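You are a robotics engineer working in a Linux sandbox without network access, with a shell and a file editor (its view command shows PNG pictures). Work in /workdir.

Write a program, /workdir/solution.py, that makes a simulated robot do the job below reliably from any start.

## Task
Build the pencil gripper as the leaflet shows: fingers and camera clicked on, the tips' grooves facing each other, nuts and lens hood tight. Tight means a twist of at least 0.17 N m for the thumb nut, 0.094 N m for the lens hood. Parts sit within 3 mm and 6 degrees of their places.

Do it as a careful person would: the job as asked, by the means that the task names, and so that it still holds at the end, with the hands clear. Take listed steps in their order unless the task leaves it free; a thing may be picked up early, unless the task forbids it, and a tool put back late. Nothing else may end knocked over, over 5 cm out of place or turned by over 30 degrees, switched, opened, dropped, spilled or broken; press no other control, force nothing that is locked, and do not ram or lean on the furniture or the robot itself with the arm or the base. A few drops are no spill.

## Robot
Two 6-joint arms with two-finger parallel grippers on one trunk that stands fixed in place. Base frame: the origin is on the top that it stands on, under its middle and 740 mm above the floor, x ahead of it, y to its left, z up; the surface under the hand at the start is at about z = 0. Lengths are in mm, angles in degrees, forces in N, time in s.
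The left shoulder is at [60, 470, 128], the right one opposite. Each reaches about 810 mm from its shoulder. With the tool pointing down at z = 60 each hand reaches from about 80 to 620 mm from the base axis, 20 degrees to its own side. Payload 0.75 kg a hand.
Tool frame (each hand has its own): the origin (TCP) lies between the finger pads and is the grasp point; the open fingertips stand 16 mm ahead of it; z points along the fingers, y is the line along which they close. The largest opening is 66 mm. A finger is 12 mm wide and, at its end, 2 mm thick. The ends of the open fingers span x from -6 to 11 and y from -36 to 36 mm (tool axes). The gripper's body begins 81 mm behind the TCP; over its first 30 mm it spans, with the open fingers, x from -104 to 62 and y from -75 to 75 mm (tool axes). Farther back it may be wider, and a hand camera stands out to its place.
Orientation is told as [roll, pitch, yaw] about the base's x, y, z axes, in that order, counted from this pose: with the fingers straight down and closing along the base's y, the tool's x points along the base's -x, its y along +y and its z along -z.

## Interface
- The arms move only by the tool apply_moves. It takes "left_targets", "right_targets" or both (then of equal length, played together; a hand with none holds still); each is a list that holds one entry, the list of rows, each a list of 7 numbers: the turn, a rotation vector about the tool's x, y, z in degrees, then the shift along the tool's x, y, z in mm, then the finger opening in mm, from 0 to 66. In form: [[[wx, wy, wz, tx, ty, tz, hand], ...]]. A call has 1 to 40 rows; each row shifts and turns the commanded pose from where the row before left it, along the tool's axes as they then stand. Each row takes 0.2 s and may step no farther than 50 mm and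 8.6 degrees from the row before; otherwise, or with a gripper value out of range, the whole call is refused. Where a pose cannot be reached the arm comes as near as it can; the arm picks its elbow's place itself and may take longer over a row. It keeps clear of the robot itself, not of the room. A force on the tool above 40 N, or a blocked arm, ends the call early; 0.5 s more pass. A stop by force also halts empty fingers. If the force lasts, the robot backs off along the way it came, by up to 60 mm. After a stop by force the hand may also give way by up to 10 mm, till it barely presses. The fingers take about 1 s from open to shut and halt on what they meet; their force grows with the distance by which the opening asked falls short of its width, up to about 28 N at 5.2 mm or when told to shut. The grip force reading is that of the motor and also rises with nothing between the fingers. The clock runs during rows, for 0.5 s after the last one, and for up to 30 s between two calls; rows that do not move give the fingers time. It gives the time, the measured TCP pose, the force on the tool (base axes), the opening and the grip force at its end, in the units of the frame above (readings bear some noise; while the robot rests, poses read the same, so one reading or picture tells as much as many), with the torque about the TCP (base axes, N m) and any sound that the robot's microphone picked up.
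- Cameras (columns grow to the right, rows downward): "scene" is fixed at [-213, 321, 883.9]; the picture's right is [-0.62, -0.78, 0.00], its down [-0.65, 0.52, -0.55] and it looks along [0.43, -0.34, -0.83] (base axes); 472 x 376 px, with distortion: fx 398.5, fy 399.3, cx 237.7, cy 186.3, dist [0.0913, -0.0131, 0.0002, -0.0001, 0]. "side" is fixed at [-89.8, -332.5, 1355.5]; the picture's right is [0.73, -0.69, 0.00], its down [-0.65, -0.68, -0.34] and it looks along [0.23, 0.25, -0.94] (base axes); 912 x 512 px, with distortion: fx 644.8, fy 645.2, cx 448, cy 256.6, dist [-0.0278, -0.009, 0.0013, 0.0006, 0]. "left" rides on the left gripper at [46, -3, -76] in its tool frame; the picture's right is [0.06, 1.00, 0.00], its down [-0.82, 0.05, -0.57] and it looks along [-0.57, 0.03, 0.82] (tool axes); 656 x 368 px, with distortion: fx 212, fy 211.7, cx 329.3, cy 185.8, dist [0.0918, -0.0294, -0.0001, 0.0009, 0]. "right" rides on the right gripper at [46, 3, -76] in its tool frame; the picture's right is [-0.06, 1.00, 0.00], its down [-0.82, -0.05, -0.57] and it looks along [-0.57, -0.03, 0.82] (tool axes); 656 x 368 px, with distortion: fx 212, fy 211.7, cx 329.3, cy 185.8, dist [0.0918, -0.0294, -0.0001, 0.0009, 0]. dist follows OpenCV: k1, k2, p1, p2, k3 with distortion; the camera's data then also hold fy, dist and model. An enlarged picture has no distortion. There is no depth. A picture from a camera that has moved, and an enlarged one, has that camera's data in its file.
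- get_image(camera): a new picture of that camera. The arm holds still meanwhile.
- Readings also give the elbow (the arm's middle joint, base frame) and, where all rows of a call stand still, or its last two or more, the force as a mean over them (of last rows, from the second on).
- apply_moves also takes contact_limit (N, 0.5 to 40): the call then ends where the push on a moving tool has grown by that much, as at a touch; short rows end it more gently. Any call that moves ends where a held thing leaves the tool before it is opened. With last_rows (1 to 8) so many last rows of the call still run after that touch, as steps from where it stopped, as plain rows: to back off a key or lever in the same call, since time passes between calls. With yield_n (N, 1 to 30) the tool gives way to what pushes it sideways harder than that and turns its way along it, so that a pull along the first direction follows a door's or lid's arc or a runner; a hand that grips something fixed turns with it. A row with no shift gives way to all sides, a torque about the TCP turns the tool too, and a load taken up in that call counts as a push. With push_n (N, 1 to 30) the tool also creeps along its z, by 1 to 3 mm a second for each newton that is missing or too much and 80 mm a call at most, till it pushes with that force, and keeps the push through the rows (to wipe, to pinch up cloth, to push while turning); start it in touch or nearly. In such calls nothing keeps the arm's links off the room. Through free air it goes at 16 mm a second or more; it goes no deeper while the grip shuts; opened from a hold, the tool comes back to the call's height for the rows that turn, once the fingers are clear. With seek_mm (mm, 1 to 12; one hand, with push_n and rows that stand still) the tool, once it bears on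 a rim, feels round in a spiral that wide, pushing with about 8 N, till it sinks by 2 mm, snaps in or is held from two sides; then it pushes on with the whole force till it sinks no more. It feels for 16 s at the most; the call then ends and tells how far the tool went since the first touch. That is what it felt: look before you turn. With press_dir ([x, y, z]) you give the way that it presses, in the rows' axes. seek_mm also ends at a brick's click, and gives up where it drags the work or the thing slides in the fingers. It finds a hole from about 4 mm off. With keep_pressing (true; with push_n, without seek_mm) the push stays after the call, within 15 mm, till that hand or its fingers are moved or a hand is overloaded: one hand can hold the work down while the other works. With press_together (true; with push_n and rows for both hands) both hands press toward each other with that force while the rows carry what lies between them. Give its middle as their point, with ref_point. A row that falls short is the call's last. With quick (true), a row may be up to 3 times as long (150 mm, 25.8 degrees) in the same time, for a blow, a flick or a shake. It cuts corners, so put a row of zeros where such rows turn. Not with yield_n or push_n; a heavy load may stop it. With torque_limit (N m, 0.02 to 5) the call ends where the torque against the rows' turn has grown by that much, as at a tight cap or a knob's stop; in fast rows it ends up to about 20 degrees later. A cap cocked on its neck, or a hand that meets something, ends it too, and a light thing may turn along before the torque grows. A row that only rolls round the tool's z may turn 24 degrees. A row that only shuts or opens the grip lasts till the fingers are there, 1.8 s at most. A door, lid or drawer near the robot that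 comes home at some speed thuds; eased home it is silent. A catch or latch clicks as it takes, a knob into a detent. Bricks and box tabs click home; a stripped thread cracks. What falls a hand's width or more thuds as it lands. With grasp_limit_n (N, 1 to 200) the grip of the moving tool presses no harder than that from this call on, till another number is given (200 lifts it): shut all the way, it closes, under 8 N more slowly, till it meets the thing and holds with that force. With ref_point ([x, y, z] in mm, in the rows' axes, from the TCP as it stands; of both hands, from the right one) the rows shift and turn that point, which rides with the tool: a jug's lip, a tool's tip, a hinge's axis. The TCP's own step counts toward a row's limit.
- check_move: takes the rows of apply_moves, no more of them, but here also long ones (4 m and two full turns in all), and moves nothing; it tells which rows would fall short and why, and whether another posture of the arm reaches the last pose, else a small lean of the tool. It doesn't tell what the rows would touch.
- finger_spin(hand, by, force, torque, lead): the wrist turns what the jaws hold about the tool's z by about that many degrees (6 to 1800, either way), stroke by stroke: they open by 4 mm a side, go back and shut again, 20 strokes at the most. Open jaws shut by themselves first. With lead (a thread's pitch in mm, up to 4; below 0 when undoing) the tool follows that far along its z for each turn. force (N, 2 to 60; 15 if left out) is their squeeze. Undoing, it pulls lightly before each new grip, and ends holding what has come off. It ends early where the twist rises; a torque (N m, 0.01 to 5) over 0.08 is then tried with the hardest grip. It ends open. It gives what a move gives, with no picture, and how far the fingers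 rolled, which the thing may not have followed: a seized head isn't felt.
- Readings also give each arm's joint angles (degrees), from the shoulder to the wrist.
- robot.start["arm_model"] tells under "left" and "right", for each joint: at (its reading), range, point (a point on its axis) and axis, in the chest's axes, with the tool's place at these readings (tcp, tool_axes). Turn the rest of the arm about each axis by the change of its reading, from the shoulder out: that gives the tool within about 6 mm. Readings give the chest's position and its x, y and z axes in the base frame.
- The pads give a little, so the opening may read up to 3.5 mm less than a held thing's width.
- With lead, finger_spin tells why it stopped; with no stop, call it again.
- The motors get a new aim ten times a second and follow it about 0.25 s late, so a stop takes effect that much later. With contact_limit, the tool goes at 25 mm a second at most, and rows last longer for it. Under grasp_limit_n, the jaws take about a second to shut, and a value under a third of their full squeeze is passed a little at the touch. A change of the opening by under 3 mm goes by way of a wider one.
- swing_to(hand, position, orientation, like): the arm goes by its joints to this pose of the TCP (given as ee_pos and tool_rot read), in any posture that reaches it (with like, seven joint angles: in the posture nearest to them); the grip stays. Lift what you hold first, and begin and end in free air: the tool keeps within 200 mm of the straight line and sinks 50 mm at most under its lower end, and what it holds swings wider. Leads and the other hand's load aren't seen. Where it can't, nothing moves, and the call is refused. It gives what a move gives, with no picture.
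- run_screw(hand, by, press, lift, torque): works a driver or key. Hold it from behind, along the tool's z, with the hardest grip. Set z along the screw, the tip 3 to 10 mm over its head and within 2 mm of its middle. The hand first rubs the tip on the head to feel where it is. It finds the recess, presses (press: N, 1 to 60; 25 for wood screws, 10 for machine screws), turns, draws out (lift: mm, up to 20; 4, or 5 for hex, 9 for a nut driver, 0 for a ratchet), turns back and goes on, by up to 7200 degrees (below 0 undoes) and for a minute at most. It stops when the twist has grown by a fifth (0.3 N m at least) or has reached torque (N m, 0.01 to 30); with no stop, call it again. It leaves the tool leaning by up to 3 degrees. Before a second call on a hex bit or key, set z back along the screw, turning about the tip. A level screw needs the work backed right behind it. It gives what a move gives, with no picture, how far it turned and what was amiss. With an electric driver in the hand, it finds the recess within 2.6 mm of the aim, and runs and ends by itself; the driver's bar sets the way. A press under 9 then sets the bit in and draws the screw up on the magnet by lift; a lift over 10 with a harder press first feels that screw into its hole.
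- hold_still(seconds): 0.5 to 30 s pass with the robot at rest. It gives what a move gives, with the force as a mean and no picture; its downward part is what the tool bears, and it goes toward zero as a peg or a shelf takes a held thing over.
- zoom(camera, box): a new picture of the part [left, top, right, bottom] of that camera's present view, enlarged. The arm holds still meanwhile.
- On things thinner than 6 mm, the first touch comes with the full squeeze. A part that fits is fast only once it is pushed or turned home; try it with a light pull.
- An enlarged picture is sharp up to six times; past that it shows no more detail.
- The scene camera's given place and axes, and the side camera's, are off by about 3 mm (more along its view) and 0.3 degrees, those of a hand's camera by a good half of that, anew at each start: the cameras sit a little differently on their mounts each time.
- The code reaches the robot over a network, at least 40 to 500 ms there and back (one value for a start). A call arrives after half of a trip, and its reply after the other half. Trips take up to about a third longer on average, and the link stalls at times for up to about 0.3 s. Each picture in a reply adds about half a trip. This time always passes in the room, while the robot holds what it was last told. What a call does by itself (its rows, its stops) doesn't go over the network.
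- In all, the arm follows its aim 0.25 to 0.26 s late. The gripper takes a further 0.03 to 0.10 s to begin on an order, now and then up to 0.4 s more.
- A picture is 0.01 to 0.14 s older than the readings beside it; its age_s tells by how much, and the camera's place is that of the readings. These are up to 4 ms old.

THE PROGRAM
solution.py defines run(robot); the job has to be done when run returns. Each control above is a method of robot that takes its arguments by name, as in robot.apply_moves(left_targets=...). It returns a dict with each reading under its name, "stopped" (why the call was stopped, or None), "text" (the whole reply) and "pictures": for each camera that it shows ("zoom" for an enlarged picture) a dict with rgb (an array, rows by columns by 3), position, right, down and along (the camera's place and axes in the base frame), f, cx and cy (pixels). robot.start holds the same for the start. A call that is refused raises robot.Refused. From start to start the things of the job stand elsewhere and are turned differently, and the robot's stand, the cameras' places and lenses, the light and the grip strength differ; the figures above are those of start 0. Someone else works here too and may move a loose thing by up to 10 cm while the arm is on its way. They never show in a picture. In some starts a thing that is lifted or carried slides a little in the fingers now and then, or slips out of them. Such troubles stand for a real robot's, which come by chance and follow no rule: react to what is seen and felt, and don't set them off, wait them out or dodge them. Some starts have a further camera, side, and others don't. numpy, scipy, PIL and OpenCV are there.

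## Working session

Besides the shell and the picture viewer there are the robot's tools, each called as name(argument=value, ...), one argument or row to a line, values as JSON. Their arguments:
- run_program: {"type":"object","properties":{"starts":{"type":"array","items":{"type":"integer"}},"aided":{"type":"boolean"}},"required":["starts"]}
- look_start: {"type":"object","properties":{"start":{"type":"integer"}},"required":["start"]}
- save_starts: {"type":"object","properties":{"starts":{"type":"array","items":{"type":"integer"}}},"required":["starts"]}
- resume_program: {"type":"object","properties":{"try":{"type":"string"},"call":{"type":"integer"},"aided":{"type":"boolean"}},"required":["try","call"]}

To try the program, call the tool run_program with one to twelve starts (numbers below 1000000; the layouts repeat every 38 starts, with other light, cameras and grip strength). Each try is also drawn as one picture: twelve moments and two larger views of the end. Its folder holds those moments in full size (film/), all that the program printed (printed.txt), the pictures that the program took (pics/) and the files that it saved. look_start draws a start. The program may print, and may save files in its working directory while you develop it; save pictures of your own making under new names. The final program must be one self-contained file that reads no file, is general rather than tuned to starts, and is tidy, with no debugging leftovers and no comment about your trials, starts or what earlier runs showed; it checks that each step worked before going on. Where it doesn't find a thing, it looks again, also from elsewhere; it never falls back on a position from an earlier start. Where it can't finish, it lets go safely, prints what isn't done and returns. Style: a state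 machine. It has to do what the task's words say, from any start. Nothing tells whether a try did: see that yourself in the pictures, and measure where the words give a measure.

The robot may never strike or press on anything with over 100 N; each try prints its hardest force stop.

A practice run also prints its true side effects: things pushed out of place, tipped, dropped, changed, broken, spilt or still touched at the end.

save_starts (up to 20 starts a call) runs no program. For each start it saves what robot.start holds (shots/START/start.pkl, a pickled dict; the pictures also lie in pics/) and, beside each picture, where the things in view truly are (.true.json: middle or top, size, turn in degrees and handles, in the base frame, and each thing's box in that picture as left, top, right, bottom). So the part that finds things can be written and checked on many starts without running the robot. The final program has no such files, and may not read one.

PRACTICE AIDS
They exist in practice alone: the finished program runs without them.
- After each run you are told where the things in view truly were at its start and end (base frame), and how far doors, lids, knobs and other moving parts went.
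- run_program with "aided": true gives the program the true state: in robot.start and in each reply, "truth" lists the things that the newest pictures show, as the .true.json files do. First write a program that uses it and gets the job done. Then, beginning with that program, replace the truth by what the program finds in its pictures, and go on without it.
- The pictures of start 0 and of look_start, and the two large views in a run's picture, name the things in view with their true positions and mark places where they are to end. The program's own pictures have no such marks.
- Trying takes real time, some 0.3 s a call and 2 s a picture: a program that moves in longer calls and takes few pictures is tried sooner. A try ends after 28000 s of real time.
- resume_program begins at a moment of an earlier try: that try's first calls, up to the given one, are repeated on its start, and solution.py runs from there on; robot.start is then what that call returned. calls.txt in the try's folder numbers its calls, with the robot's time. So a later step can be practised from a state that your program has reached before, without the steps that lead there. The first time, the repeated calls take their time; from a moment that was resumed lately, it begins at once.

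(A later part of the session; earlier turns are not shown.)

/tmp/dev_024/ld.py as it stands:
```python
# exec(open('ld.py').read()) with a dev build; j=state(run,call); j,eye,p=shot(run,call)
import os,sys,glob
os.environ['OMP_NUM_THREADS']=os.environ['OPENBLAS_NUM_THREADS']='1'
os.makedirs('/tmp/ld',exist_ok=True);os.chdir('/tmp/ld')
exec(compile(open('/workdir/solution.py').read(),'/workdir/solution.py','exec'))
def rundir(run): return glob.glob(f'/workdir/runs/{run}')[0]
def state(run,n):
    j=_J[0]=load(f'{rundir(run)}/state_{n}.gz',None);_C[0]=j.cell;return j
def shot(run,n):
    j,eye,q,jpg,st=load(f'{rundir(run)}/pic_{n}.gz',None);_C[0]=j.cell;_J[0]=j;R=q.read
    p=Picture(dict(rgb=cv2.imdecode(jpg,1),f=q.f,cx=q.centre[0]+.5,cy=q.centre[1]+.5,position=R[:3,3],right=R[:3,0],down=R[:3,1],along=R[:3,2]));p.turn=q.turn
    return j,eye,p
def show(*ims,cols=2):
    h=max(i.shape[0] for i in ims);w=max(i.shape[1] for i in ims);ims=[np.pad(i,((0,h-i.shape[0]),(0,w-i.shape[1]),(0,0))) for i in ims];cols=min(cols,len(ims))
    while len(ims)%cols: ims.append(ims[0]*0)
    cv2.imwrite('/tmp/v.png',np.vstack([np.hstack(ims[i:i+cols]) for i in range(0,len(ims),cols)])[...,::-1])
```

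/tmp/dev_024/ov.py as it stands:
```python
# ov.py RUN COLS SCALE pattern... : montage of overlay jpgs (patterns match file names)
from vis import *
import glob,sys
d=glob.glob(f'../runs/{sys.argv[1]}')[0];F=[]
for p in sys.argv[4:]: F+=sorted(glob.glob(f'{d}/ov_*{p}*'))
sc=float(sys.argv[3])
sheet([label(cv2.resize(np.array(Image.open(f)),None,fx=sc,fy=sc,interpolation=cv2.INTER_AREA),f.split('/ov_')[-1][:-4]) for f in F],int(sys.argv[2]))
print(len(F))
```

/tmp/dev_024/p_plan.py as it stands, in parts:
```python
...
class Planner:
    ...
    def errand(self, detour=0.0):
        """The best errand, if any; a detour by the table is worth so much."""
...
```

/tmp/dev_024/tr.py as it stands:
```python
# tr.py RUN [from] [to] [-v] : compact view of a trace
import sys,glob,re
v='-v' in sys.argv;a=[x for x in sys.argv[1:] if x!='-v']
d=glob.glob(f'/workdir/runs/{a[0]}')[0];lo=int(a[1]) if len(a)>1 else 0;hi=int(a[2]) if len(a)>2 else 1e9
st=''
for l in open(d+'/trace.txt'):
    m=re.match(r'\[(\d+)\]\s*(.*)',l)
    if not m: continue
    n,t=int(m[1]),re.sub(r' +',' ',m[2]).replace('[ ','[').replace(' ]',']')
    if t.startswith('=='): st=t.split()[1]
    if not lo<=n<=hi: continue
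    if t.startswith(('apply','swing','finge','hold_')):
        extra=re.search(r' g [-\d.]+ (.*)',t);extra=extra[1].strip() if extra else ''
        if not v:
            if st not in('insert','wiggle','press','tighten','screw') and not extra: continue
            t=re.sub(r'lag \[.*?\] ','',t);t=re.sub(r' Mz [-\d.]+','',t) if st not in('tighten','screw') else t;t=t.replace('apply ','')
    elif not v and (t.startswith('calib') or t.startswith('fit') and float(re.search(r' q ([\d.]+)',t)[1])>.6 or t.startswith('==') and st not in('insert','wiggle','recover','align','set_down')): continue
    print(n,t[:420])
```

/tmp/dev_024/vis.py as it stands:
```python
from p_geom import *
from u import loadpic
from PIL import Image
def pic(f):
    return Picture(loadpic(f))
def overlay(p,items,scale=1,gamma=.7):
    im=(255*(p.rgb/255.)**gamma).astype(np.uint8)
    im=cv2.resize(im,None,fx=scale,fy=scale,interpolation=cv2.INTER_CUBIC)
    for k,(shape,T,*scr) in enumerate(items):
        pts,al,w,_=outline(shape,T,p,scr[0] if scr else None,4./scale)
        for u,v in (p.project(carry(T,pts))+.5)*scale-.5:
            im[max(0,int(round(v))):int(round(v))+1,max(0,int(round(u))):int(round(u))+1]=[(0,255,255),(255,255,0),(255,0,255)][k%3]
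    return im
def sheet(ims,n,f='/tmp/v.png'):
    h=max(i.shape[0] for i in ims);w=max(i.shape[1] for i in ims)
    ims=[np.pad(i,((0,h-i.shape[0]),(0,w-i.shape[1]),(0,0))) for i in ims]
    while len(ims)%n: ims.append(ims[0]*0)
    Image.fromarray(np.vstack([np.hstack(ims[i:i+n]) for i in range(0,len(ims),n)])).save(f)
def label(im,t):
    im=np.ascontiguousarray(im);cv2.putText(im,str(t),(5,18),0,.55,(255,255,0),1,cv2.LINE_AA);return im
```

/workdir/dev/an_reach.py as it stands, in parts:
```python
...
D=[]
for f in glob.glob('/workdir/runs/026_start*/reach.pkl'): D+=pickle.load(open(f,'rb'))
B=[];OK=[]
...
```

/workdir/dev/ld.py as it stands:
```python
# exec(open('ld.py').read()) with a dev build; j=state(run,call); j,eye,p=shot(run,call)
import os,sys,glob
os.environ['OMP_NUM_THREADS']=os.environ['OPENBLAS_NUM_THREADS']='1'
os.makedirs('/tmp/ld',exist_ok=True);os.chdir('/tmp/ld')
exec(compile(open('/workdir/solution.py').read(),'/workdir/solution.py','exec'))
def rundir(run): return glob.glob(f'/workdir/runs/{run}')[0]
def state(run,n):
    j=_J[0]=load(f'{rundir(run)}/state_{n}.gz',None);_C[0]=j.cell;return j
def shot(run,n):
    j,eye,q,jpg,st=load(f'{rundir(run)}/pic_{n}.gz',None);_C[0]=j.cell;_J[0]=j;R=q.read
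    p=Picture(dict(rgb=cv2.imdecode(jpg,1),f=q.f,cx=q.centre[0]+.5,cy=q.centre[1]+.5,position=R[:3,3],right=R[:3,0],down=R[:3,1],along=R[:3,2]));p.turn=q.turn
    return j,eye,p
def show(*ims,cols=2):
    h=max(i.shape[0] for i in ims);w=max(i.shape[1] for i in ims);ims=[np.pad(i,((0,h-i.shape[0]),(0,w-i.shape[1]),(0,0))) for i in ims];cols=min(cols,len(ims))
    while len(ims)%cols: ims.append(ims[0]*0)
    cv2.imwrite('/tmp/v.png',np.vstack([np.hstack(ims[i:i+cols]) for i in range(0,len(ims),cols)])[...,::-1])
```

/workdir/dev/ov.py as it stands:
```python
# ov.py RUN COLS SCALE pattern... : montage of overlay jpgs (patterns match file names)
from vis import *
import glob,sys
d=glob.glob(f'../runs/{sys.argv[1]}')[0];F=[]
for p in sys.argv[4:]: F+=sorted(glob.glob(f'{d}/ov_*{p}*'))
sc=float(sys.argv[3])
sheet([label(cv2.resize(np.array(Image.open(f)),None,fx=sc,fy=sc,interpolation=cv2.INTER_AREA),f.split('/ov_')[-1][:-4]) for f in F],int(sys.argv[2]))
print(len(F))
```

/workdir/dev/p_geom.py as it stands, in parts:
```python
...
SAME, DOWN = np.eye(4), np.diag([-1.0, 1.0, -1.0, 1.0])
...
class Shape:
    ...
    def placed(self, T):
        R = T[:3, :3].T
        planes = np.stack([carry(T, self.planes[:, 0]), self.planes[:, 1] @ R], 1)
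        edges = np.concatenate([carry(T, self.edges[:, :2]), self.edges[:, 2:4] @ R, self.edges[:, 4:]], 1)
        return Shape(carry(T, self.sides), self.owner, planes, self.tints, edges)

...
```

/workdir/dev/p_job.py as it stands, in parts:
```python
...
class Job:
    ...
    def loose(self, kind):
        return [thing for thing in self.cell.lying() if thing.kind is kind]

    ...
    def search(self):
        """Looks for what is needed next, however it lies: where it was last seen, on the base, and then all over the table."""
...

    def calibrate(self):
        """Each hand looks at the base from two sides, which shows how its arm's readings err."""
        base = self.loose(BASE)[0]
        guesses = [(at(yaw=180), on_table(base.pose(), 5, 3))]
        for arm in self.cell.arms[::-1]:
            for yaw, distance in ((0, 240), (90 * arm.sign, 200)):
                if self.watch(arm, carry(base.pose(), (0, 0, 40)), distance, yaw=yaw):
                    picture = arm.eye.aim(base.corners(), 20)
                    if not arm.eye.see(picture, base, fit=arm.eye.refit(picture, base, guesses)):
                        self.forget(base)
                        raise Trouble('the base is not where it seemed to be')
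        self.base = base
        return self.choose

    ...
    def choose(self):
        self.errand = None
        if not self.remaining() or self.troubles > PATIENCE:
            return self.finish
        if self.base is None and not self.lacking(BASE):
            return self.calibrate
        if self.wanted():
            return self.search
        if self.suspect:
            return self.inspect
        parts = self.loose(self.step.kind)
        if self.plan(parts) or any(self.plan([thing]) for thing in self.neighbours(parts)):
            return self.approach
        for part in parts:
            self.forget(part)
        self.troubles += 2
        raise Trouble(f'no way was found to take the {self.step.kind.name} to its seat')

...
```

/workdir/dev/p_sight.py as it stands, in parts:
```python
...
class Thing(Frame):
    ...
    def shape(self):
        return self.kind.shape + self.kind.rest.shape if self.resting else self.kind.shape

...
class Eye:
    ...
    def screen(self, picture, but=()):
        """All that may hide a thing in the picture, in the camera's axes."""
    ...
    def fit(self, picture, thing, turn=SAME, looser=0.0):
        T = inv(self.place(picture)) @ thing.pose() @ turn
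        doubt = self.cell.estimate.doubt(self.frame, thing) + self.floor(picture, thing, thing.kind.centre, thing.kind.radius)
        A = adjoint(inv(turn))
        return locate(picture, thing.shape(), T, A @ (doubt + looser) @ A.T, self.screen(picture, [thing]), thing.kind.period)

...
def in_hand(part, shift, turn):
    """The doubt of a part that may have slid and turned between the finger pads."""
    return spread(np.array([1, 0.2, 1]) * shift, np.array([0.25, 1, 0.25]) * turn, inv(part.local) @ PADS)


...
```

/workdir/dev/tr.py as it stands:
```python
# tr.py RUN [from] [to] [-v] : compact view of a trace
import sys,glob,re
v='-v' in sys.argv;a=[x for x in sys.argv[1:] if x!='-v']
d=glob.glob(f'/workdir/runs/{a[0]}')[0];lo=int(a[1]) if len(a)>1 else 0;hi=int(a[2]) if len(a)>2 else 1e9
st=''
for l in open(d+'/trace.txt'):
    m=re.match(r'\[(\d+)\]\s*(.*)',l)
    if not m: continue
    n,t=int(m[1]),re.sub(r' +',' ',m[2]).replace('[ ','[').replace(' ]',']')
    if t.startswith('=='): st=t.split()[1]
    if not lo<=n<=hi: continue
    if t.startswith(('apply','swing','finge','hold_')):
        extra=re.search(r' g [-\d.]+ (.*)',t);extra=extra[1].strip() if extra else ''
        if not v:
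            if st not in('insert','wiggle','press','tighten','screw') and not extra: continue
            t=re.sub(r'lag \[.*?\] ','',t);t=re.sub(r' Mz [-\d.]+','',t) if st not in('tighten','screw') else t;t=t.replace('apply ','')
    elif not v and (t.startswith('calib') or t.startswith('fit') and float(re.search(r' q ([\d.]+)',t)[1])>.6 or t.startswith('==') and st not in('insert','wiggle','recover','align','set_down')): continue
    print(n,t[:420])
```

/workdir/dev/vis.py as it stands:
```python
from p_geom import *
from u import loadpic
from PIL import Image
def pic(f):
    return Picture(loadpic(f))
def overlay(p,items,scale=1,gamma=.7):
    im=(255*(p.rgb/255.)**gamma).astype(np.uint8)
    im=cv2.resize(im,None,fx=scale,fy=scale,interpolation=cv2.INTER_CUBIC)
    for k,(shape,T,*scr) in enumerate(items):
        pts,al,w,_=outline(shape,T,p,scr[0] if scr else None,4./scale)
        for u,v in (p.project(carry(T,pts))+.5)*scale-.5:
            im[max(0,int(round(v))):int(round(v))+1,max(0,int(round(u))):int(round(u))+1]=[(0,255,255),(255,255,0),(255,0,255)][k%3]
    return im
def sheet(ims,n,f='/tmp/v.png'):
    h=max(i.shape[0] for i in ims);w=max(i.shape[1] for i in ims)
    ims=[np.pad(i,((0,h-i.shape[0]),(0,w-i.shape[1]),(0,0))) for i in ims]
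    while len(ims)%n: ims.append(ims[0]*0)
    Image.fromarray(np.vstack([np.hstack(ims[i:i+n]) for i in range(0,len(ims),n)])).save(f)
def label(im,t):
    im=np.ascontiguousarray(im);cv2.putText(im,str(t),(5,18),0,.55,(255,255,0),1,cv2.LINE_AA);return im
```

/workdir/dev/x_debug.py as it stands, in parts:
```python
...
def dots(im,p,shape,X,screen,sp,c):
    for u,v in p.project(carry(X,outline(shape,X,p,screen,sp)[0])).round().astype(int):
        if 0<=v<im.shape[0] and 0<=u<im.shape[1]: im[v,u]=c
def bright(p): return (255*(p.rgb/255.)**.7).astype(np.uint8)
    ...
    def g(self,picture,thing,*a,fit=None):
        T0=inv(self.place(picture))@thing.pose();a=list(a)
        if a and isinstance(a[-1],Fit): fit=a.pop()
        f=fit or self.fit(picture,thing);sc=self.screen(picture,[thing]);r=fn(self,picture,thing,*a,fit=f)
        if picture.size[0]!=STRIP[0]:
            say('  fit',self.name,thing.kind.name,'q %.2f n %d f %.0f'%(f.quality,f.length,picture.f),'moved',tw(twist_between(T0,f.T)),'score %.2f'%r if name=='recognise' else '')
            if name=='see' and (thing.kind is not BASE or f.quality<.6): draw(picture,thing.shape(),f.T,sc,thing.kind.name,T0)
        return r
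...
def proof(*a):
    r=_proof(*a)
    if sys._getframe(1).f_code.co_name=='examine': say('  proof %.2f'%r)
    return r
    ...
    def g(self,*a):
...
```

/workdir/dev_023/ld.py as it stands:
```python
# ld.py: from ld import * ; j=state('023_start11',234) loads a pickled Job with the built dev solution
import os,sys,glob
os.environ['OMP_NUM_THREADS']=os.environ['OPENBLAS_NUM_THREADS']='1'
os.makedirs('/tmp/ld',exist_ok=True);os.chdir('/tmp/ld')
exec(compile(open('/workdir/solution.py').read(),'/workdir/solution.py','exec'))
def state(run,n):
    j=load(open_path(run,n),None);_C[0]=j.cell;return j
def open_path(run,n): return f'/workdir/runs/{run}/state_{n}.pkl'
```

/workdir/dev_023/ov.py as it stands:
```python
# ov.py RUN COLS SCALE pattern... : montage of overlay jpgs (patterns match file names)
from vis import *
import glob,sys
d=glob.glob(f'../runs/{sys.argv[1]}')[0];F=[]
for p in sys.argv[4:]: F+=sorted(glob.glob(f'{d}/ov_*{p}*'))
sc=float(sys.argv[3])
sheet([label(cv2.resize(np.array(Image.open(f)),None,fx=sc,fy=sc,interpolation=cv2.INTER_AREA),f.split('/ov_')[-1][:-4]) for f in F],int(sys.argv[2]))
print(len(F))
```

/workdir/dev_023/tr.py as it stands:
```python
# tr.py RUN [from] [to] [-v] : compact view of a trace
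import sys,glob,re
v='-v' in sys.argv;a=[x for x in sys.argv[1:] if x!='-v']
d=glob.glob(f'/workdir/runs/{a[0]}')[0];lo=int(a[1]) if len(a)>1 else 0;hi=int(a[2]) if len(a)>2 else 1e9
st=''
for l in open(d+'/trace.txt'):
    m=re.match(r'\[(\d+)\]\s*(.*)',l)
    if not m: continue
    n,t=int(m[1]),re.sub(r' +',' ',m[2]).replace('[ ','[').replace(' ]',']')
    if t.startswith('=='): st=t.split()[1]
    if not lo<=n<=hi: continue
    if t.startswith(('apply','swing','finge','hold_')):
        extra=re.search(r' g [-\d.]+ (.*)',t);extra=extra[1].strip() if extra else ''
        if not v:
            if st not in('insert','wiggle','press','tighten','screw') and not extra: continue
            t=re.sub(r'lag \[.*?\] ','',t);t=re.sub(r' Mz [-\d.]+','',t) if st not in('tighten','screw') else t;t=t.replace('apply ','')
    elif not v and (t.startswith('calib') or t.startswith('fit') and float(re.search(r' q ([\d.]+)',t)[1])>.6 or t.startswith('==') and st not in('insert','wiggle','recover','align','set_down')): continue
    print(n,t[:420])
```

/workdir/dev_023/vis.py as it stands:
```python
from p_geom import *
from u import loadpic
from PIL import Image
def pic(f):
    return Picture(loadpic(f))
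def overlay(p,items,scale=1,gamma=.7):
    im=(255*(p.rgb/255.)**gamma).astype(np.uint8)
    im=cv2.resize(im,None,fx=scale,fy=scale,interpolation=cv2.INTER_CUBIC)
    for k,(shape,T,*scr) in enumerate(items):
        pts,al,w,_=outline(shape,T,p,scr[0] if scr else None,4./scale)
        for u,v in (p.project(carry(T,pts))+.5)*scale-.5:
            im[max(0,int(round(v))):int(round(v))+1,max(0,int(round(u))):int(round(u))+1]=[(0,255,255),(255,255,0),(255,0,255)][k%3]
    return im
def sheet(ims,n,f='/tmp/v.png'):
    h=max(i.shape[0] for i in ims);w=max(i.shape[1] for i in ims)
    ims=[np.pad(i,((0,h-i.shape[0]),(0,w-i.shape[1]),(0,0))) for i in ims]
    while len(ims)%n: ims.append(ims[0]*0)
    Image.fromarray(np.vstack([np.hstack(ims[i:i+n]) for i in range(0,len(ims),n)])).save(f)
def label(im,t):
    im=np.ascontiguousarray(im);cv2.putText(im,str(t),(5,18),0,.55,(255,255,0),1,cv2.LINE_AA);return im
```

```bash
cd /workdir/dev; python tr.py 025_start17 92 125 -v | cut -c1-250 | grep -v "calib"; python tr.py 025_start25 90 108 -v | cut -c1-200 | grep -v "calib\|apply"
```

```text
92 apply l 1 [360.6 153.2 30.2] lag [-0.14 -1.23 -0.23 0.15 -0.04 -0.27] F [0.2 0.3 -0.4] Mz 0.0 w 43.9 g 0.1 
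93 apply l 3 [360.1 152.9 30.3] lag [-0.14 -1.2 -0.26 -0.05 -0.03 -0.17] F [0.8 -1. -0.1] Mz -0.01 w 29.2 g 27.7 
94 apply l 5 [359.2 153.7 48.9] lag [-0. -2.62 -0.63 0.05 0.11 0.16] F [0.5 0.4 -5.2] h 18.6 Mz -0.02 w 29.2 g 28.5 
94 == review 1 cpu 86
95 fit left motor q 0.64 n 1260 f 397 moved [-0.57 0.03 0.81 0.29 0.07 0.08] 
95 == carry 1 cpu 87
96 apply l 14 [264.6 44.5 81.] lag [0.14 -0.39 -0.15 0.06 -0.16 0.01] F [2.2 -4.1 1.5] h 50.9 Mz -0.02 w 29.2 g 28.0 
97 fit left motor q 0.69 n 668 f 212 moved [-0.3 -0.29 0.27 -0.33 0.2 0.16] 
97 fit left base q 0.66 n 1494 f 212 moved [-0.06 -0.07 0.17 -0.12 0.05 -0.06] 
97 == align 1 cpu 87
98 apply l 5 [265.8 42.2 69.6] lag [-0.27 -0.64 0.82 0.37 -0.87 -0.15] F [-0.4 -1.6 2.9] h 39.5 Mz 0.03 w 29.2 g 28.0 
99 apply l 3 [265.4 42.3 67.] lag [-0.01 -0.49 -0.19 -0.03 -0.13 0.26] F [-3.2 7.8 -1.1] h 36.9 Mz -0.05 w 29.2 g 28.0 
100 LOOSE fit motor [11.14 0.75 3.33 0.66 -21.61 0.86]
100 fit left motor q 0.61 n 858 f 435 moved [11.14 0.75 3.33 0.66 -21.61 0.86] 
100 fit left base q 0.62 n 2658 f 435 moved [0.04 0.09 0.08 0.02 0.02 0.05] 
101 apply l 5 [263.6 48.8 74.1] lag [0.06 -0.05 -1.17 -0.23 0.58 -0.04] F [-4.3 11.9 -2.1] h 46.4 Mz -0.04 w 29.2 g 28.1 
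102 apply l 3 [263.7 43.3 65.5] lag [-0.02 -0.38 -0.55 -0.07 0.33 0.07] F [-5.2 13.2 -2.] h 37.8 Mz -0.06 w 29.2 g 28.0 
103 apply l 3 [265.7 44.9 67.4] lag [-0.1 -1.38 0.1 0.03 -0.21 0.04] F [-4.7 11.3 -3.1] h 39.8 Mz -0.07 w 29.2 g 27.6 
104 apply l 3 [265.3 42.4 63.5] lag [-0.01 -0.5 -0.19 0.01 0.07 -0.14] F [-2.2 5.7 0.2] h 35.9 Mz -0.07 w 29.2 g 27.6 
105 apply l 3 [265.5 43.5 66.2] lag [-0.01 -1.39 0.18 -0.1 -0.14 0.13] F [-4. 10.8 -2.4] h 38.6 Mz -0.02 w 29.2 g 27.6 
106 apply l 3 [265. 43.3 66.8] lag [0. -1.42 -0.08 -0.03 -0.02 -0.05] F [-1.8 6. -1.9] h 39.2 Mz 0.03 w 29.2 g 28.1 
107 LOOSE fit motor [-11.49 -0.57 1.23 -0.34 20.9 -0.63]
107 fit left motor q 0.68 n 1530 f 489 moved [-11.49 -0.57 1.23 -0.34 20.9 -0.63] 
107 fit left base q 0.76 n 1632 f 489 moved [0.03 0.59 0.29 0.25 0.07 0.02] 
108 apply l 5 [264.3 43.4 68.2] lag [-0.11 -3.23 0.84 0.1 -0.64 -0.22] F [4.9 -12. -2.] h 38.5 Mz -0.02 w 29.2 g 28.3 
109 apply l 3 [266.2 42.1 65.2] lag [-0.08 -3.08 0.65 -0.06 -0.49 -0.01] F [4.6 -12. -2.2] h 35.2 Mz -0.02 w 29.2 g 28.5 
110 apply l 3 [266. 43.4 65.7] lag [0.06 -3.04 -0.08 -0.05 -0.27 -0.03] F [-0.3 -0.6 -6.1] h 35.7 Mz -0.06 w 29.2 g 27.6 
111 apply l 3 [266.3 42. 67.6] lag [-0.04 -2.94 -0.01 0.22 -0.48 -0.11] F [2.6 -5.5 -3.8] h 37.6 Mz 0.0 w 29.2 g 28.3 
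112 LOOSE fit motor [6.8 0.17 30.7 1.4 178.14 -2.57]
112 fit left motor q 0.61 n 1024 f 437 moved [-12.36 0.19 16.47 1.28 58.16 -0.64] 
112 fit left base q 0.63 n 2478 f 437 moved [0.01 -0.05 -0.13 0.01 0.12 0.04] 
113 apply l 19 [240.6 77.7 82.] lag [143.83 21.98 50.31 87.33 67.52 117.55] F [-0.1 -2.9 1.4] h 83.0 Mz 0.08 w 29.4 g 27.4 stopped in row 4 (left hand): the force on the tool passed its limit at 45 N (the readings are from after the stop); the comman
113 == recover 1 cpu 90 a move was stopped
113 == back_off 1 cpu 90
114 apply l 1 [241.5 77.5 82.2] lag [0. -1.62 -0.14 0.28 -0.05 -0.21] F [1.6 -5.3 -3.2] h 83.1 Mz -0.01 w 29.4 g 28.1 
115 apply l 3 [241.4 77.5 82.4] lag [-0.01 -1.58 -0.16 0.27 -0.05 -0.21] F [2.6 -5.4 -4.1] h 83.3 Mz -0.02 w 29.4 g 27.8 
116 apply l 3 [242.4 75.6 99.5] lag [-0.01 -1.94 -0.8 0.35 0.57 -0.04] F [0.6 -0.5 -7.4] h 100.5 Mz -0.09 w 29.4 g 27.9 
116 == review 1 cpu 90
117 LOOSE fit motor [4.41 -0.24 2.94 -1.4 -16.4 0.81]
117 fit left motor q 0.70 n 1078 f 482 moved [4.41 -0.24 2.94 -1.4 -16.4 0.81] 
117 == rethink 1 cpu 90
117 == carry 1 cpu 93
117 plan left motor [243. 78. 97.] tilt 24 cost 100.0 lean 19 w 29.8 open None None yaw -90 
117 == lay_aside 1 cpu 93
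118 swing l 0 [242.2 74.8 100.7] lag [-0.04 -1.81 -0.75 0.26 0.69 -0.12] F [2.3 -6.2 -0.9] h 98.6 Mz 0.05 w 29.4 g 28.0 
119 apply l 25 [388.2 177.3 103.7] lag [-0.01 0.09 -0.2 -0.01 -0.33 0.19] F [1.9 -1.9 2.5] h 101.6 Mz 0.01 w 29.4 g 27.8 
120 apply l 18 [389.4 175.8 53.6] lag [0.15 -0.17 -0.04 -0.07 -0.21 -0.18] F [1.2 -1.1 2.3] h 51.6 Mz 0.01 w 29.4 g 27.8 {'contact_limit': 9}
121 apply l 1 [388.9 176.2 53.4] lag [0.03 -1.47 -0.22 -0.05 -0.29 0.12] F [-1.4 1.9 -2.9] h 51.4 Mz -0.02 w 29.4 g 28.1 
122 apply l 3 [389.1 176. 53.7] lag [0.03 -1.44 -0.23 -0.03 -0.22 0.12] F [0.8 -1. -1.2] h 51.7 Mz 0.02 w 45.3 g 0.1 
123 apply l 9 [389.2 176.1 99.] lag [0.05 -2.61 -0.53 -0.04 -0.1 0.29] F [0. -0.6 -5.] Mz 0.0 w 45.3 g 0.1 
123 == choose 1 cpu 93
123 == search 1 cpu 93
124 apply l 16 [384.1 206.1 298.4] lag [-0.28 -2.48 0.28 0.19 -0.25 -0.39] F [9.6 -8. 7.1] Mz 0.06 w 66.0 g 0.0 
94 == review 1 cpu 77
95 fit left motor q 0.71 n 1254 f 406 moved [3.07 0.51 -1.31 0.38 -1.97 0.03] 
95 == carry 1 cpu 77
97 LOOSE fit motor [-2.78 -0.49 2.61 -0.7 1.96 -0.06]
97 fit left motor q 0.70 n 692 f 212 moved [-2.78 -0.49 2.61 -0.7 1.96 -0.06] 
97 fit left base q 0.81 n 1530 f 212 moved [-0.33 -0.36 0.15 -0.12 0.11 -0.04] 
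97 == align 1 cpu 77
102 LOOSE fit motor [5.72 0.24 31. 0.52 -177.64 0.42]
102 fit left motor q 0.64 n 1095 f 434 moved [-14.23 0.4 14.43 1.23 62.36 -0.3] 
102 fit left base q 0.77 n 2502 f 434 moved [-0.04 0.31 0. 0.15 0.16 0.12] 
```

```bash
cd /workdir/dev; cat > /tmp/a.py <<'E'
exec(open('/workdir/dev/ld.py').read())
ims=[]
for run,n in(('025_start17',95),('025_start17',100),('025_start17',112),('025_start25',95),('025_start25',97),('025_start25',102)):
    j,eye,p=shot(run,n);part=j.errand.part
    f=eye.fit(p,part);g=eye.fit(p,part,SAME,in_hand(part,4,10));sc=eye.screen(p,[part])
    print(run,n,'plain q %.2f n %d'%(f.quality,f.length),'loose q %.2f n %d'%(g.quality,g.length),'proof',proof(p,part.shape().placed(f.T),sc),proof(p,part.shape().placed(g.T),sc))
    im=bright(p);dots(im,p,part.shape(),f.T,sc,4,(0,255,255));ims.append(im)
show(*ims,cols=3)
E
python /tmp/a.py
```

```text
025_start17 95 plain q 0.64 n 1260 loose q 0.63 n 1254 proof 0.6118445640438116 0.6080788664461789
025_start17 100 plain q 0.57 n 1368 loose q 0.61 n 858 proof 0.38960873066163304 0.148279921273226
025_start17 112 plain q 0.54 n 1374 loose q 0.61 n 858 proof 0.3519293484171101 0.12202375806568379
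025_start25 95 plain q 0.67 n 1290 loose q 0.71 n 1260 proof 0.6216087383148721 0.703995869788009
025_start25 97 plain q 0.49 n 672 loose q 0.70 n 695 proof 0.21144540486057828 0.2299812354584263
025_start25 102 plain q 0.61 n 1410 loose q 0.62 n 1410 proof 0.36928086116647074 0.37932567393804173
```

View /tmp/v.png

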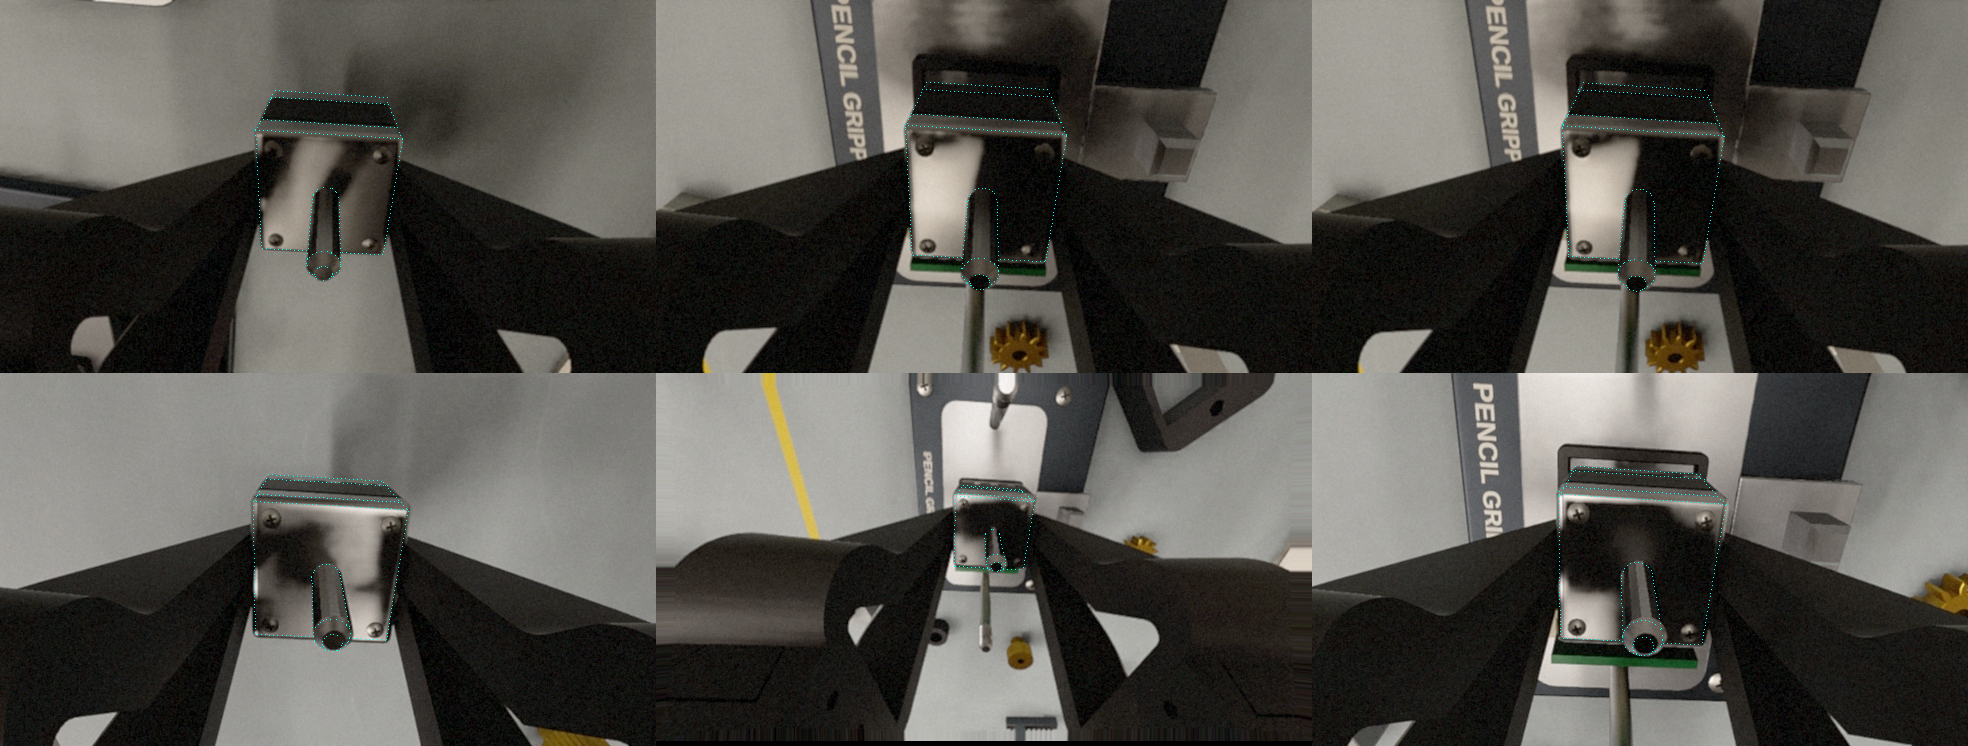

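```bash
cd /workdir/dev; cat > loose.py <<'E'
# loose.py RUNGLOB : every LOOSE fit with the state it came in
import glob,re,sys
for d in sorted(glob.glob('/workdir/runs/'+sys.argv[1])):
    st='';L=open(d+'/trace.txt').read().split('\n')
    for i,l in enumerate(L):
        if '] ==' in l: st=l.split()[2]
        if 'LOOSE' in l and st not in('approach','calibrate'):
            q=re.search(r'q [\d.]+ n \d+',' '.join(L[i+1:i+3]))
            print(d[-2:],l.split()[0],st,re.sub(r' +',' ',l.split('fit ')[1]),q and q[0])
E
python loose.py '025_*'
```

```text
17 [100] align motor [ 11.14 0.75 3.33 0.66 -21.61 0.86] q 0.61 n 858
17 [107] align motor [-11.49 -0.57 1.23 -0.34 20.9 -0.63] q 0.68 n 1530
17 [112] align motor [ 6.8 0.17 30.7 1.4 178.14 -2.57] q 0.61 n 1024
17 [117] review motor [ 4.41 -0.24 2.94 -1.4 -16.4 0.81] q 0.70 n 1078
17 [169] carry light ring [ 0.73 -0.27 0.31 -1.19 -6.95 -0.05] q 0.78 n 1911
19 [121] review motor [ -3.52 -4.65 27.15 13.52 164.02 7.58] q 0.60 n 758
19 [240] carry motor shell [ 0.06 -0.16 -7.28 -0.41 -0.17 0.09] q 0.82 n 1628
19 [320] align motor [-0.14 -0.49 0.04 0.45 -0.12 -0.01] q 0.79 n 54
21 [647] carry toothed jaw [-0. 0.01 0.01 -0. 0. -0.04] q 1.00 n 20
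23 [320] align motor [-0.81 2.21 1.36 -1.08 -0.66 0.17] q 0.55 n 126
23 [324] align motor [-0.06 -1.13 0.74 2.73 0.23 0.06] q 0.73 n 138
23 [367] align toothed jaw [-1.06 -0.3 -0.62 -0.43 3.69 -0.07] q 0.76 n 1248
23 [406] review toothed jaw [-0.16 -0.02 0.85 -2.39 -0.05 0.31] q 0.79 n 1066
23 [420] align toothed jaw [-0.81 0. -0.49 2.02 3.3 0.43] q 0.76 n 1081
24 [864] align camera [ -0.32 -0.22 24.21 -0.09 179.54 1.96] q 0.66 n 861
24 [924] align lens hood [-18.44 -20.25 -8.88 -21.65 73.06 -1.79] q 0.61 n 780
24 [943] review lens hood [-2.72 -6.68 16.23 -6.7 -7.32 4.74] q 0.66 n 202
24 [980] carry lens hood [-4.11 -0.47 1.04 -1.75 15.16 2.24] q 0.76 n 697
25 [97] carry motor [-2.78 -0.49 2.61 -0.7 1.96 -0.06] q 0.70 n 692
25 [102] align motor [ 5.72 0.24 31. 0.52 -177.64 0.42] q 0.64 n 1095
25 [113] align motor [ 4.1 0.39 3.62 -1.03 -6.59 0.07] q 0.80 n 1206
26 [74] align driver board [-0.56 0.12 -0.58 0.23 2.6 0.08] q 0.67 n 1782
26 [251] align toothed jaw [ 0.01 -0.17 0.31 -0.33 0.35 -0.02] q 0.75 n 1246
26 [316] align jaw guide [-0.56 3.38 -0.76 -0.39 -0.27 -0.2 ] q 0.68 n 190
26 [350] carry gripper finger [ 0.09 0.44 -0.7 3.78 -0.02 0.16] q 0.74 n 1188
27 [802] review camera [ 1.29 -0.29 5.49 -0.33 0.79 0.42] q 0.71 n 1250
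28 [757] verify grooved tip [ -6.45 -6.2 -11.79 -1.41 0.21 3.08] q 0.67 n 890
28 [759] verify grooved tip [-4.64 -6.57 -9.05 0.4 -0.21 2.06] q 0.69 n 857
28 [782] verify grooved tip [ -6.87 -2.42 -11.41 11.22 1.5 3.39] q 0.64 n 561
28 [784] verify grooved tip [-5.89 -6.67 -8.53 0.16 -0.11 3.3 ] q 0.72 n 710
28 [786] verify grooved tip [ -2.3 -5.47 3.01 4.44 -16.6 3.27] q 0.73 n 486
28 [788] inspect ball bearing [ 3.22 2.3 -6.53 0.5 -10.69 14.82] q 0.49 n 577
28 [816] verify grooved tip [ -3.78 -2.4 -11.08 9.36 -12.78 -0.76] None
28 [857] carry gripper finger [ 8.19 0.15 -0.83 1.18 0.31 1.33] q 0.90 n 132
28 [911] review grooved tip [ 15.99 1.67 22.22 0.71 -114.72 2.96] q 0.55 n 819
28 [913] carry grooved tip [ 2.03 -0.45 0.33 1.69 -27.32 2.47] q 0.49 n 794
28 [940] carry gripper finger [ 3.25 0.23 1.04 0.06 -0.38 -0.11] q 0.84 n 240
```

```bash
cd /workdir/dev; python tr.py 025_start18 128 200 -v | cut -c1-200 | grep -v "calib" | sed 's/lag \[[^]]*\] //; s/Mz.*g /g /' | head -100
```

```text
128 == grasp 2 cpu 67
128 plan left light ring [110. 130. 0.] tilt 0 cost 1.6 lean 8 w 56.0 open 66.0 64 yaw -33 
129 apply l 5 [114.5 126.6 58.8] F [0.7 -1.6 4.] g 0.0 
130 apply l 8 [113.6 126.2 20.9] F [-0.5 -2.2 3.8] g 0.0 
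131 apply l 3 [113.5 127.5 17.9] F [-1. 3. 1.6] g 0.1 
132 apply l 1 [113.5 127.5 17.9] F [-0.3 -0.1 -1.3] g 0.0 
133 apply l 3 [113.6 127.2 18.1] F [-0.1 -0.5 -0.3] g 28.0 
134 apply l 5 [113.5 126.1 43.8] F [-1. 0.1 -6.9] h 25.7 g 28.1 
134 == review 2 cpu 67
135 fit left light ring q 0.83 n 1809 f 212 moved [-0.21 -0.01 0.08 -0.16 0.14 0.19] 
135 == carry 2 cpu 68
136 apply l 28 [275.6 -48.4 137.] F [-7.2 15.4 -4.8] h 118.9 g 28.1 
137 fit left light ring q 0.84 n 1815 f 212 moved [0.03 -0.04 -0.02 0.08 -0.04 0.02] 
137 fit left base q 0.84 n 1096 f 212 moved [0.27 -0.22 -0.28 0.03 -0.03 0.03] 
137 == align 2 cpu 68
138 apply l 7 [276.5 -47.7 115.6] F [6.1 -16. 2.6] h 97.5 g 27.7 
139 apply l 3 [276.6 -48.7 115.1] F [4. -8.8 2.1] h 97.1 g 27.8 
140 apply l 3 [276.4 -48.7 115.] F [0.8 -1.6 -0.1] h 97.0 g 28.0 
141 fit left light ring q 0.74 n 1785 f 212 moved [0.18 -0.09 -5.38 -0.14 0.36 -0.09] 
141 fit left base q 0.86 n 1085 f 212 moved [0.01 -0.12 -0.34 -0.06 -0.01 0.06] 
142 apply l 3 [276.2 -47.7 114.8] F [4.6 -10. -0.8] h 95.2 g 27.1 
143 apply l 3 [276.2 -47.7 115.6] F [3.5 -7.5 -1.5] h 96.0 g 27.8 
144 fit left light ring q 0.78 n 1782 f 212 moved [0.5 0.02 -3.76 -0.04 -0. -0.04] 
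144 fit left base q 0.81 n 1052 f 212 moved [-0.16 0.04 -0.37 -0.02 -0.02 0.02] 
145 apply l 3 [276.2 -47.7 117.6] F [5.1 -11. -0.7] h 97.1 g 28.2 
146 fit left light ring q 0.79 n 1773 f 212 moved [0.44 -0.03 -2.73 -0.04 -0.14 -0.04] 
146 fit left base q 0.80 n 1043 f 212 moved [-0.11 0.03 -0.18 -0.04 0.03 0.05] 
147 apply l 3 [297.6 -40.5 113.5] F [2.7 -1.7 2.] h 92.2 g left the tool; the commanded pose is now
148 apply l 3 [280.6 -46. 114.7] F [-3.1 7.9 -2.6] h 93.4 g 28.3 
148 == insert 2 cpu 69
148 part vs seat [1.87 -4.68 65.42 -0.43 -0.17 0.13] in hand [-0.95 -0.06 -2.9 -0.17 -0.01 0.07]
149 apply l 7 [258.8 -54.2 111.3] F [3.2 -7.5 2.6] h 90.1 g 28.4 
150 apply l 10 [258.5 -53.9 109.6] F [1.7 -5.4 2.8] h 88.4 g 28.0 
151 apply l 10 [258.6 -54.5 107.7] F [2.4 -5.9 2.6] h 86.5 g 28.0 
152 apply l 10 [258.9 -55. 107.2] F [1.6 -4.1 2.4] h 86.0 g 28.4 
153 apply l 10 [258.3 -55.3 106.1] F [2.2 -6.7 2.9] h 84.9 g 28.0 
154 apply l 10 [258.2 -54.1 104.7] F [-0.7 0.7 0.4] h 83.5 g 28.1 
155 apply l 10 [258. -54.4 102.9] F [1.9 -5.7 2.9] h 81.7 g 28.6 
156 apply l 10 [257.6 -53.9 103.7] F [-2.1 4. 0.5] h 82.4 g 27.7 
156 == wiggle 2 cpu 69 2.0
157 apply l 20 [259.6 -53.4 116.3] F [-1.8 3.8 -4.4] h 95.1 g 28.1 
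158 apply l 10 [258.9 -54.1 121.2] F [-5.5 12.5 -3.3] h 100.1 g 28.0 
158 == wiggle 2 cpu 70 3.0
159 apply l 20 [260.7 -53.8 130.9] F [3.8 -10. -0.1] h 109.8 g 28.0 
160 apply l 9 [257.8 -53.9 133.7] F [-4.8 10.5 -3.4] h 112.5 g 27.9 
160 == wiggle 2 cpu 70 4.0
161 apply l 20 [260.3 -53.6 143.6] F [6.5 -16.2 2.2] h 122.4 g 28.0 
162 apply l 10 [259.2 -53.6 146.5] F [0.6 -1.9 1.9] h 125.4 g 28.1 
162 == recover 2 cpu 70 the light ring does not go in
162 == back_off 2 cpu 70
163 apply l 1 [244.8 -57.6 148.9] F [-1.1 4.2 -5.] h 127.8 g 28.2 
164 apply l 3 [244.5 -57.8 150.1] F [-1.1 4. -5.3] h 129.0 g 28.3 
165 apply l 3 [229. -61.5 162.3] F [-2.7 9.3 -5.1] h 141.3 g 28.0 
165 == review 2 cpu 70
166 fit left light ring q 0.20 n 1077 f 212 moved [-0.47 0.65 -0.02 0.11 0.44 -0.28] 
166 == recover 2 cpu 78 the light ring is not seen in the hand
166 == back_off 2 cpu 78
167 apply l 1 [213.1 -65.4 166.] F [0.4 2.1 -4.7] h 145.0 g 27.7 
168 apply l 3 [212.4 -65.6 167.] F [-0.7 2.2 -5.] h 145.9 g 29.0 
169 apply l 3 [196.6 -69.5 184.8] F [-2.9 11.7 -5.8] h 163.8 g 27.3 
169 == review 2 cpu 78
170 fit left light ring q 0.15 n 1072 f 212 moved [-0.39 0.39 -0.4 0.05 0.38 -0.05] 
170 == recover 2 cpu 85 the light ring is not seen in the hand
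170 == back_off 2 cpu 85
171 apply l 1 [181.3 -72.6 189.3] F [-0.9 5.9 -5.9] h 168.4 g 28.0 
172 apply l 3 [181.2 -72.8 190.3] F [-1.3 5.1 -5.8] h 169.4 g 27.9 
173 apply l 3 [166.5 -76.2 212.7] F [-3. 11.4 -4.3] h 191.9 g 28.2 
173 == rethink 2 cpu 85
173 == carry 2 cpu 86
173 plan left light ring [164. -83. 192.] tilt 6 cost 3.4 lean 8 w 56.0 open None 66.0 yaw 83 RELAY [140. -25. 0.]
174 swing l 0 [166.4 -76.6 212.5] F [2.5 -11.3 4.5] h 191.8 g 29.0 
175 apply l 40 [142.9 -31.2 39.] F [0.6 -3. 3.2] h 17.7 g 27.9 
176 fit left light ring q 0.12 n 1129 f 212 moved [0.6 -0.17 -1.59 -0.09 0.02 0.13] 
176 == recover 2 cpu 93 the light ring is not seen in the hand
176 == back_off 2 cpu 93
177 apply l 1 [142.3 -30. 35.9] F [-0.6 7.2 -3.4] h 14.7 g 28.0 
178 apply l 3 [142.3 -30.1 36.3] F [-1.2 7. -2.2] h 15.0 g 28.0 
179 apply l 4 [142.7 -29.7 46.8] F [0.9 1.1 -6.] h 25.6 g 27.6 
179 == lay_aside 2 cpu 93
180 apply l 1 [142.7 -30. 47.3] F [0.9 -4.7 0.3] h 26.1 g 28.5 
181 apply l 3 [142.8 -30.2 47.1] F [1.6 -8.7 1.3] h 25.9 g 0.1 
182 apply l 9 [143. -29.7 89.2] F [0. 1.4 -6.1] g 0.0 
182 == choose 2 cpu 93
182 == search 2 cpu 93
183 apply l 34 [377.7 440.2 284.6] F [-7.5 0.4 -5.] g 0.0 
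184 apply r 22 [160.2 -93. 298.3] F [-2.8 -7.4 -6.] g 0.1 
187 SIGHTED light ring lay 0 [161. -5. 4.] up [0. -0. 1.] score 0.84 q 0.84
187 things [('ring', 161, -5, 0.84)]
187 == choose 2 cpu 97
187 == inspect 2 cpu 97
188 apply r 14 [269.3 -55.5 164.8] F [0.5 1.6 3.] g 0.1 
189 fit right base q 0.77 n 5106 f 693 moved [0.29 -0.05 0.57 -0.03 -0.01 0.] 
189 proof 0.65
189 fit right motor q 0.75 n 1077 f 693 moved [-0.44 0.59 -0.44 -0.03 0.46 -0.09] 
190 apply r 5 [268.7 -82.1 149.1] F [1. 4.1 2.7] g 0.0 
191 fit right base q 0.77 n 4956 f 667 moved [-0.15 -0.13 0.09 0. 0.03 0.02] 
191 proof 0.76
191 fit right driver board q 0.86 n 931 f 667 moved [0.27 -0.14 0.16 -0.1 -0.7 0.08] 
191 == choose 2 cpu 98
191 == approach 2 cpu 98
```

```bash
cd /workdir/dev; grep -h "stopped" ../runs/02[345]_start*/trace.txt | grep -v "== recover" | sed 's/.* g [-0-9.]* //; s/[0-9][0-9.]*/N/g' | sort | uniq -c | sort -rn | cut -c1-330 | head -20; grep -A3 "left the tool" ../runs/025_start18/trace.txt | cut -c1-330; python tr.py 025_start18 139 146 -v | grep apply| cut -c1-200
```

```text
     22 {'torque_limit': N} stopped in row N (right hand): the torque grew by the amount asked; the commanded pose is now the measured one
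     20 {'torque_limit': N} stopped in row N (left hand): the torque grew by the amount asked; the commanded pose is now the measured one
      8  stopped in row N (left hand): the held thing left the tool; the commanded pose is now the measured one
      3  stopped in row N (right hand): the held thing left the tool; the commanded pose is now the measured one
      2  stopped in row N (left hand): the force on the tool passed its limit at N N (the readings are from after the stop); the commanded pose is now the measured one
      1  heard: thud stopped in row N (left hand): the held thing left the tool; the commanded pose is now the measured one
      1  heard: pop stopped in row N (right hand): the force on the tool passed its limit at N N (the readings are from after the stop); the commanded pose is now the measured one
[147]      apply l 3 [297.6 -40.5 113.5] lag [ 1.77  0.2  -0.86  1.56  1.03  0.41] F [ 2.7 -1.7  2. ] h 92.2 Mz -0.09 w 6.5 g 26.5  stopped in row 3 (left hand): the held thing left the tool; the commanded pose is now the measured one
[148]      apply l 3 [280.6 -46.  114.7] lag [-1.35  0.1  -0.25 -1.2  -0.82  0.06] F [-3.1  7.9 -2.6] h 93.4 Mz -0.03 w 2.9 g 28.3 
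[148] == insert 2 cpu 69
[148]    part vs seat [ 1.87 -4.68 65.42 -0.43 -0.17  0.13] in hand [-0.95 -0.06 -2.9  -0.17 -0.01  0.07]
139 apply l 3 [276.6 -48.7 115.1] lag [0. -1.27 -0.67 0.24 0.13 -0.21] F [4. -8.8 2.1] h 97.1 Mz 0.03 w 54.7 g 27.8 
140 apply l 3 [276.4 -48.7 115.] lag [0.02 -1.28 -0.56 -0.02 0.27 0.] F [0.8 -1.6 -0.1] h 97.0 Mz 0.0 w 54.7 g 28.0 
142 apply l 3 [276.2 -47.7 114.8] lag [0.08 -2.6 -0.67 -0.09 0.22 0.26] F [4.6 -10. -0.8] h 95.2 Mz -0.01 w 54.7 g 27.1 
143 apply l 3 [276.2 -47.7 115.6] lag [0.01 -2.67 -0.52 0.05 -0.16 -0.03] F [3.5 -7.5 -1.5] h 96.0 Mz 0.04 w 54.7 g 27.8 
145 apply l 3 [276.2 -47.7 117.6] lag [0.03 -2.61 -0.6 0.01 0.07 0.17] F [5.1 -11. -0.7] h 97.1 Mz -0.03 w 54.7 g 28.2 
```

```bash
cd /workdir/dev; python ov.py 025_start18 3 0.8 0137_ 0141_ 0144_ 0146_ 0166_ 0170_
```

```text
6
```

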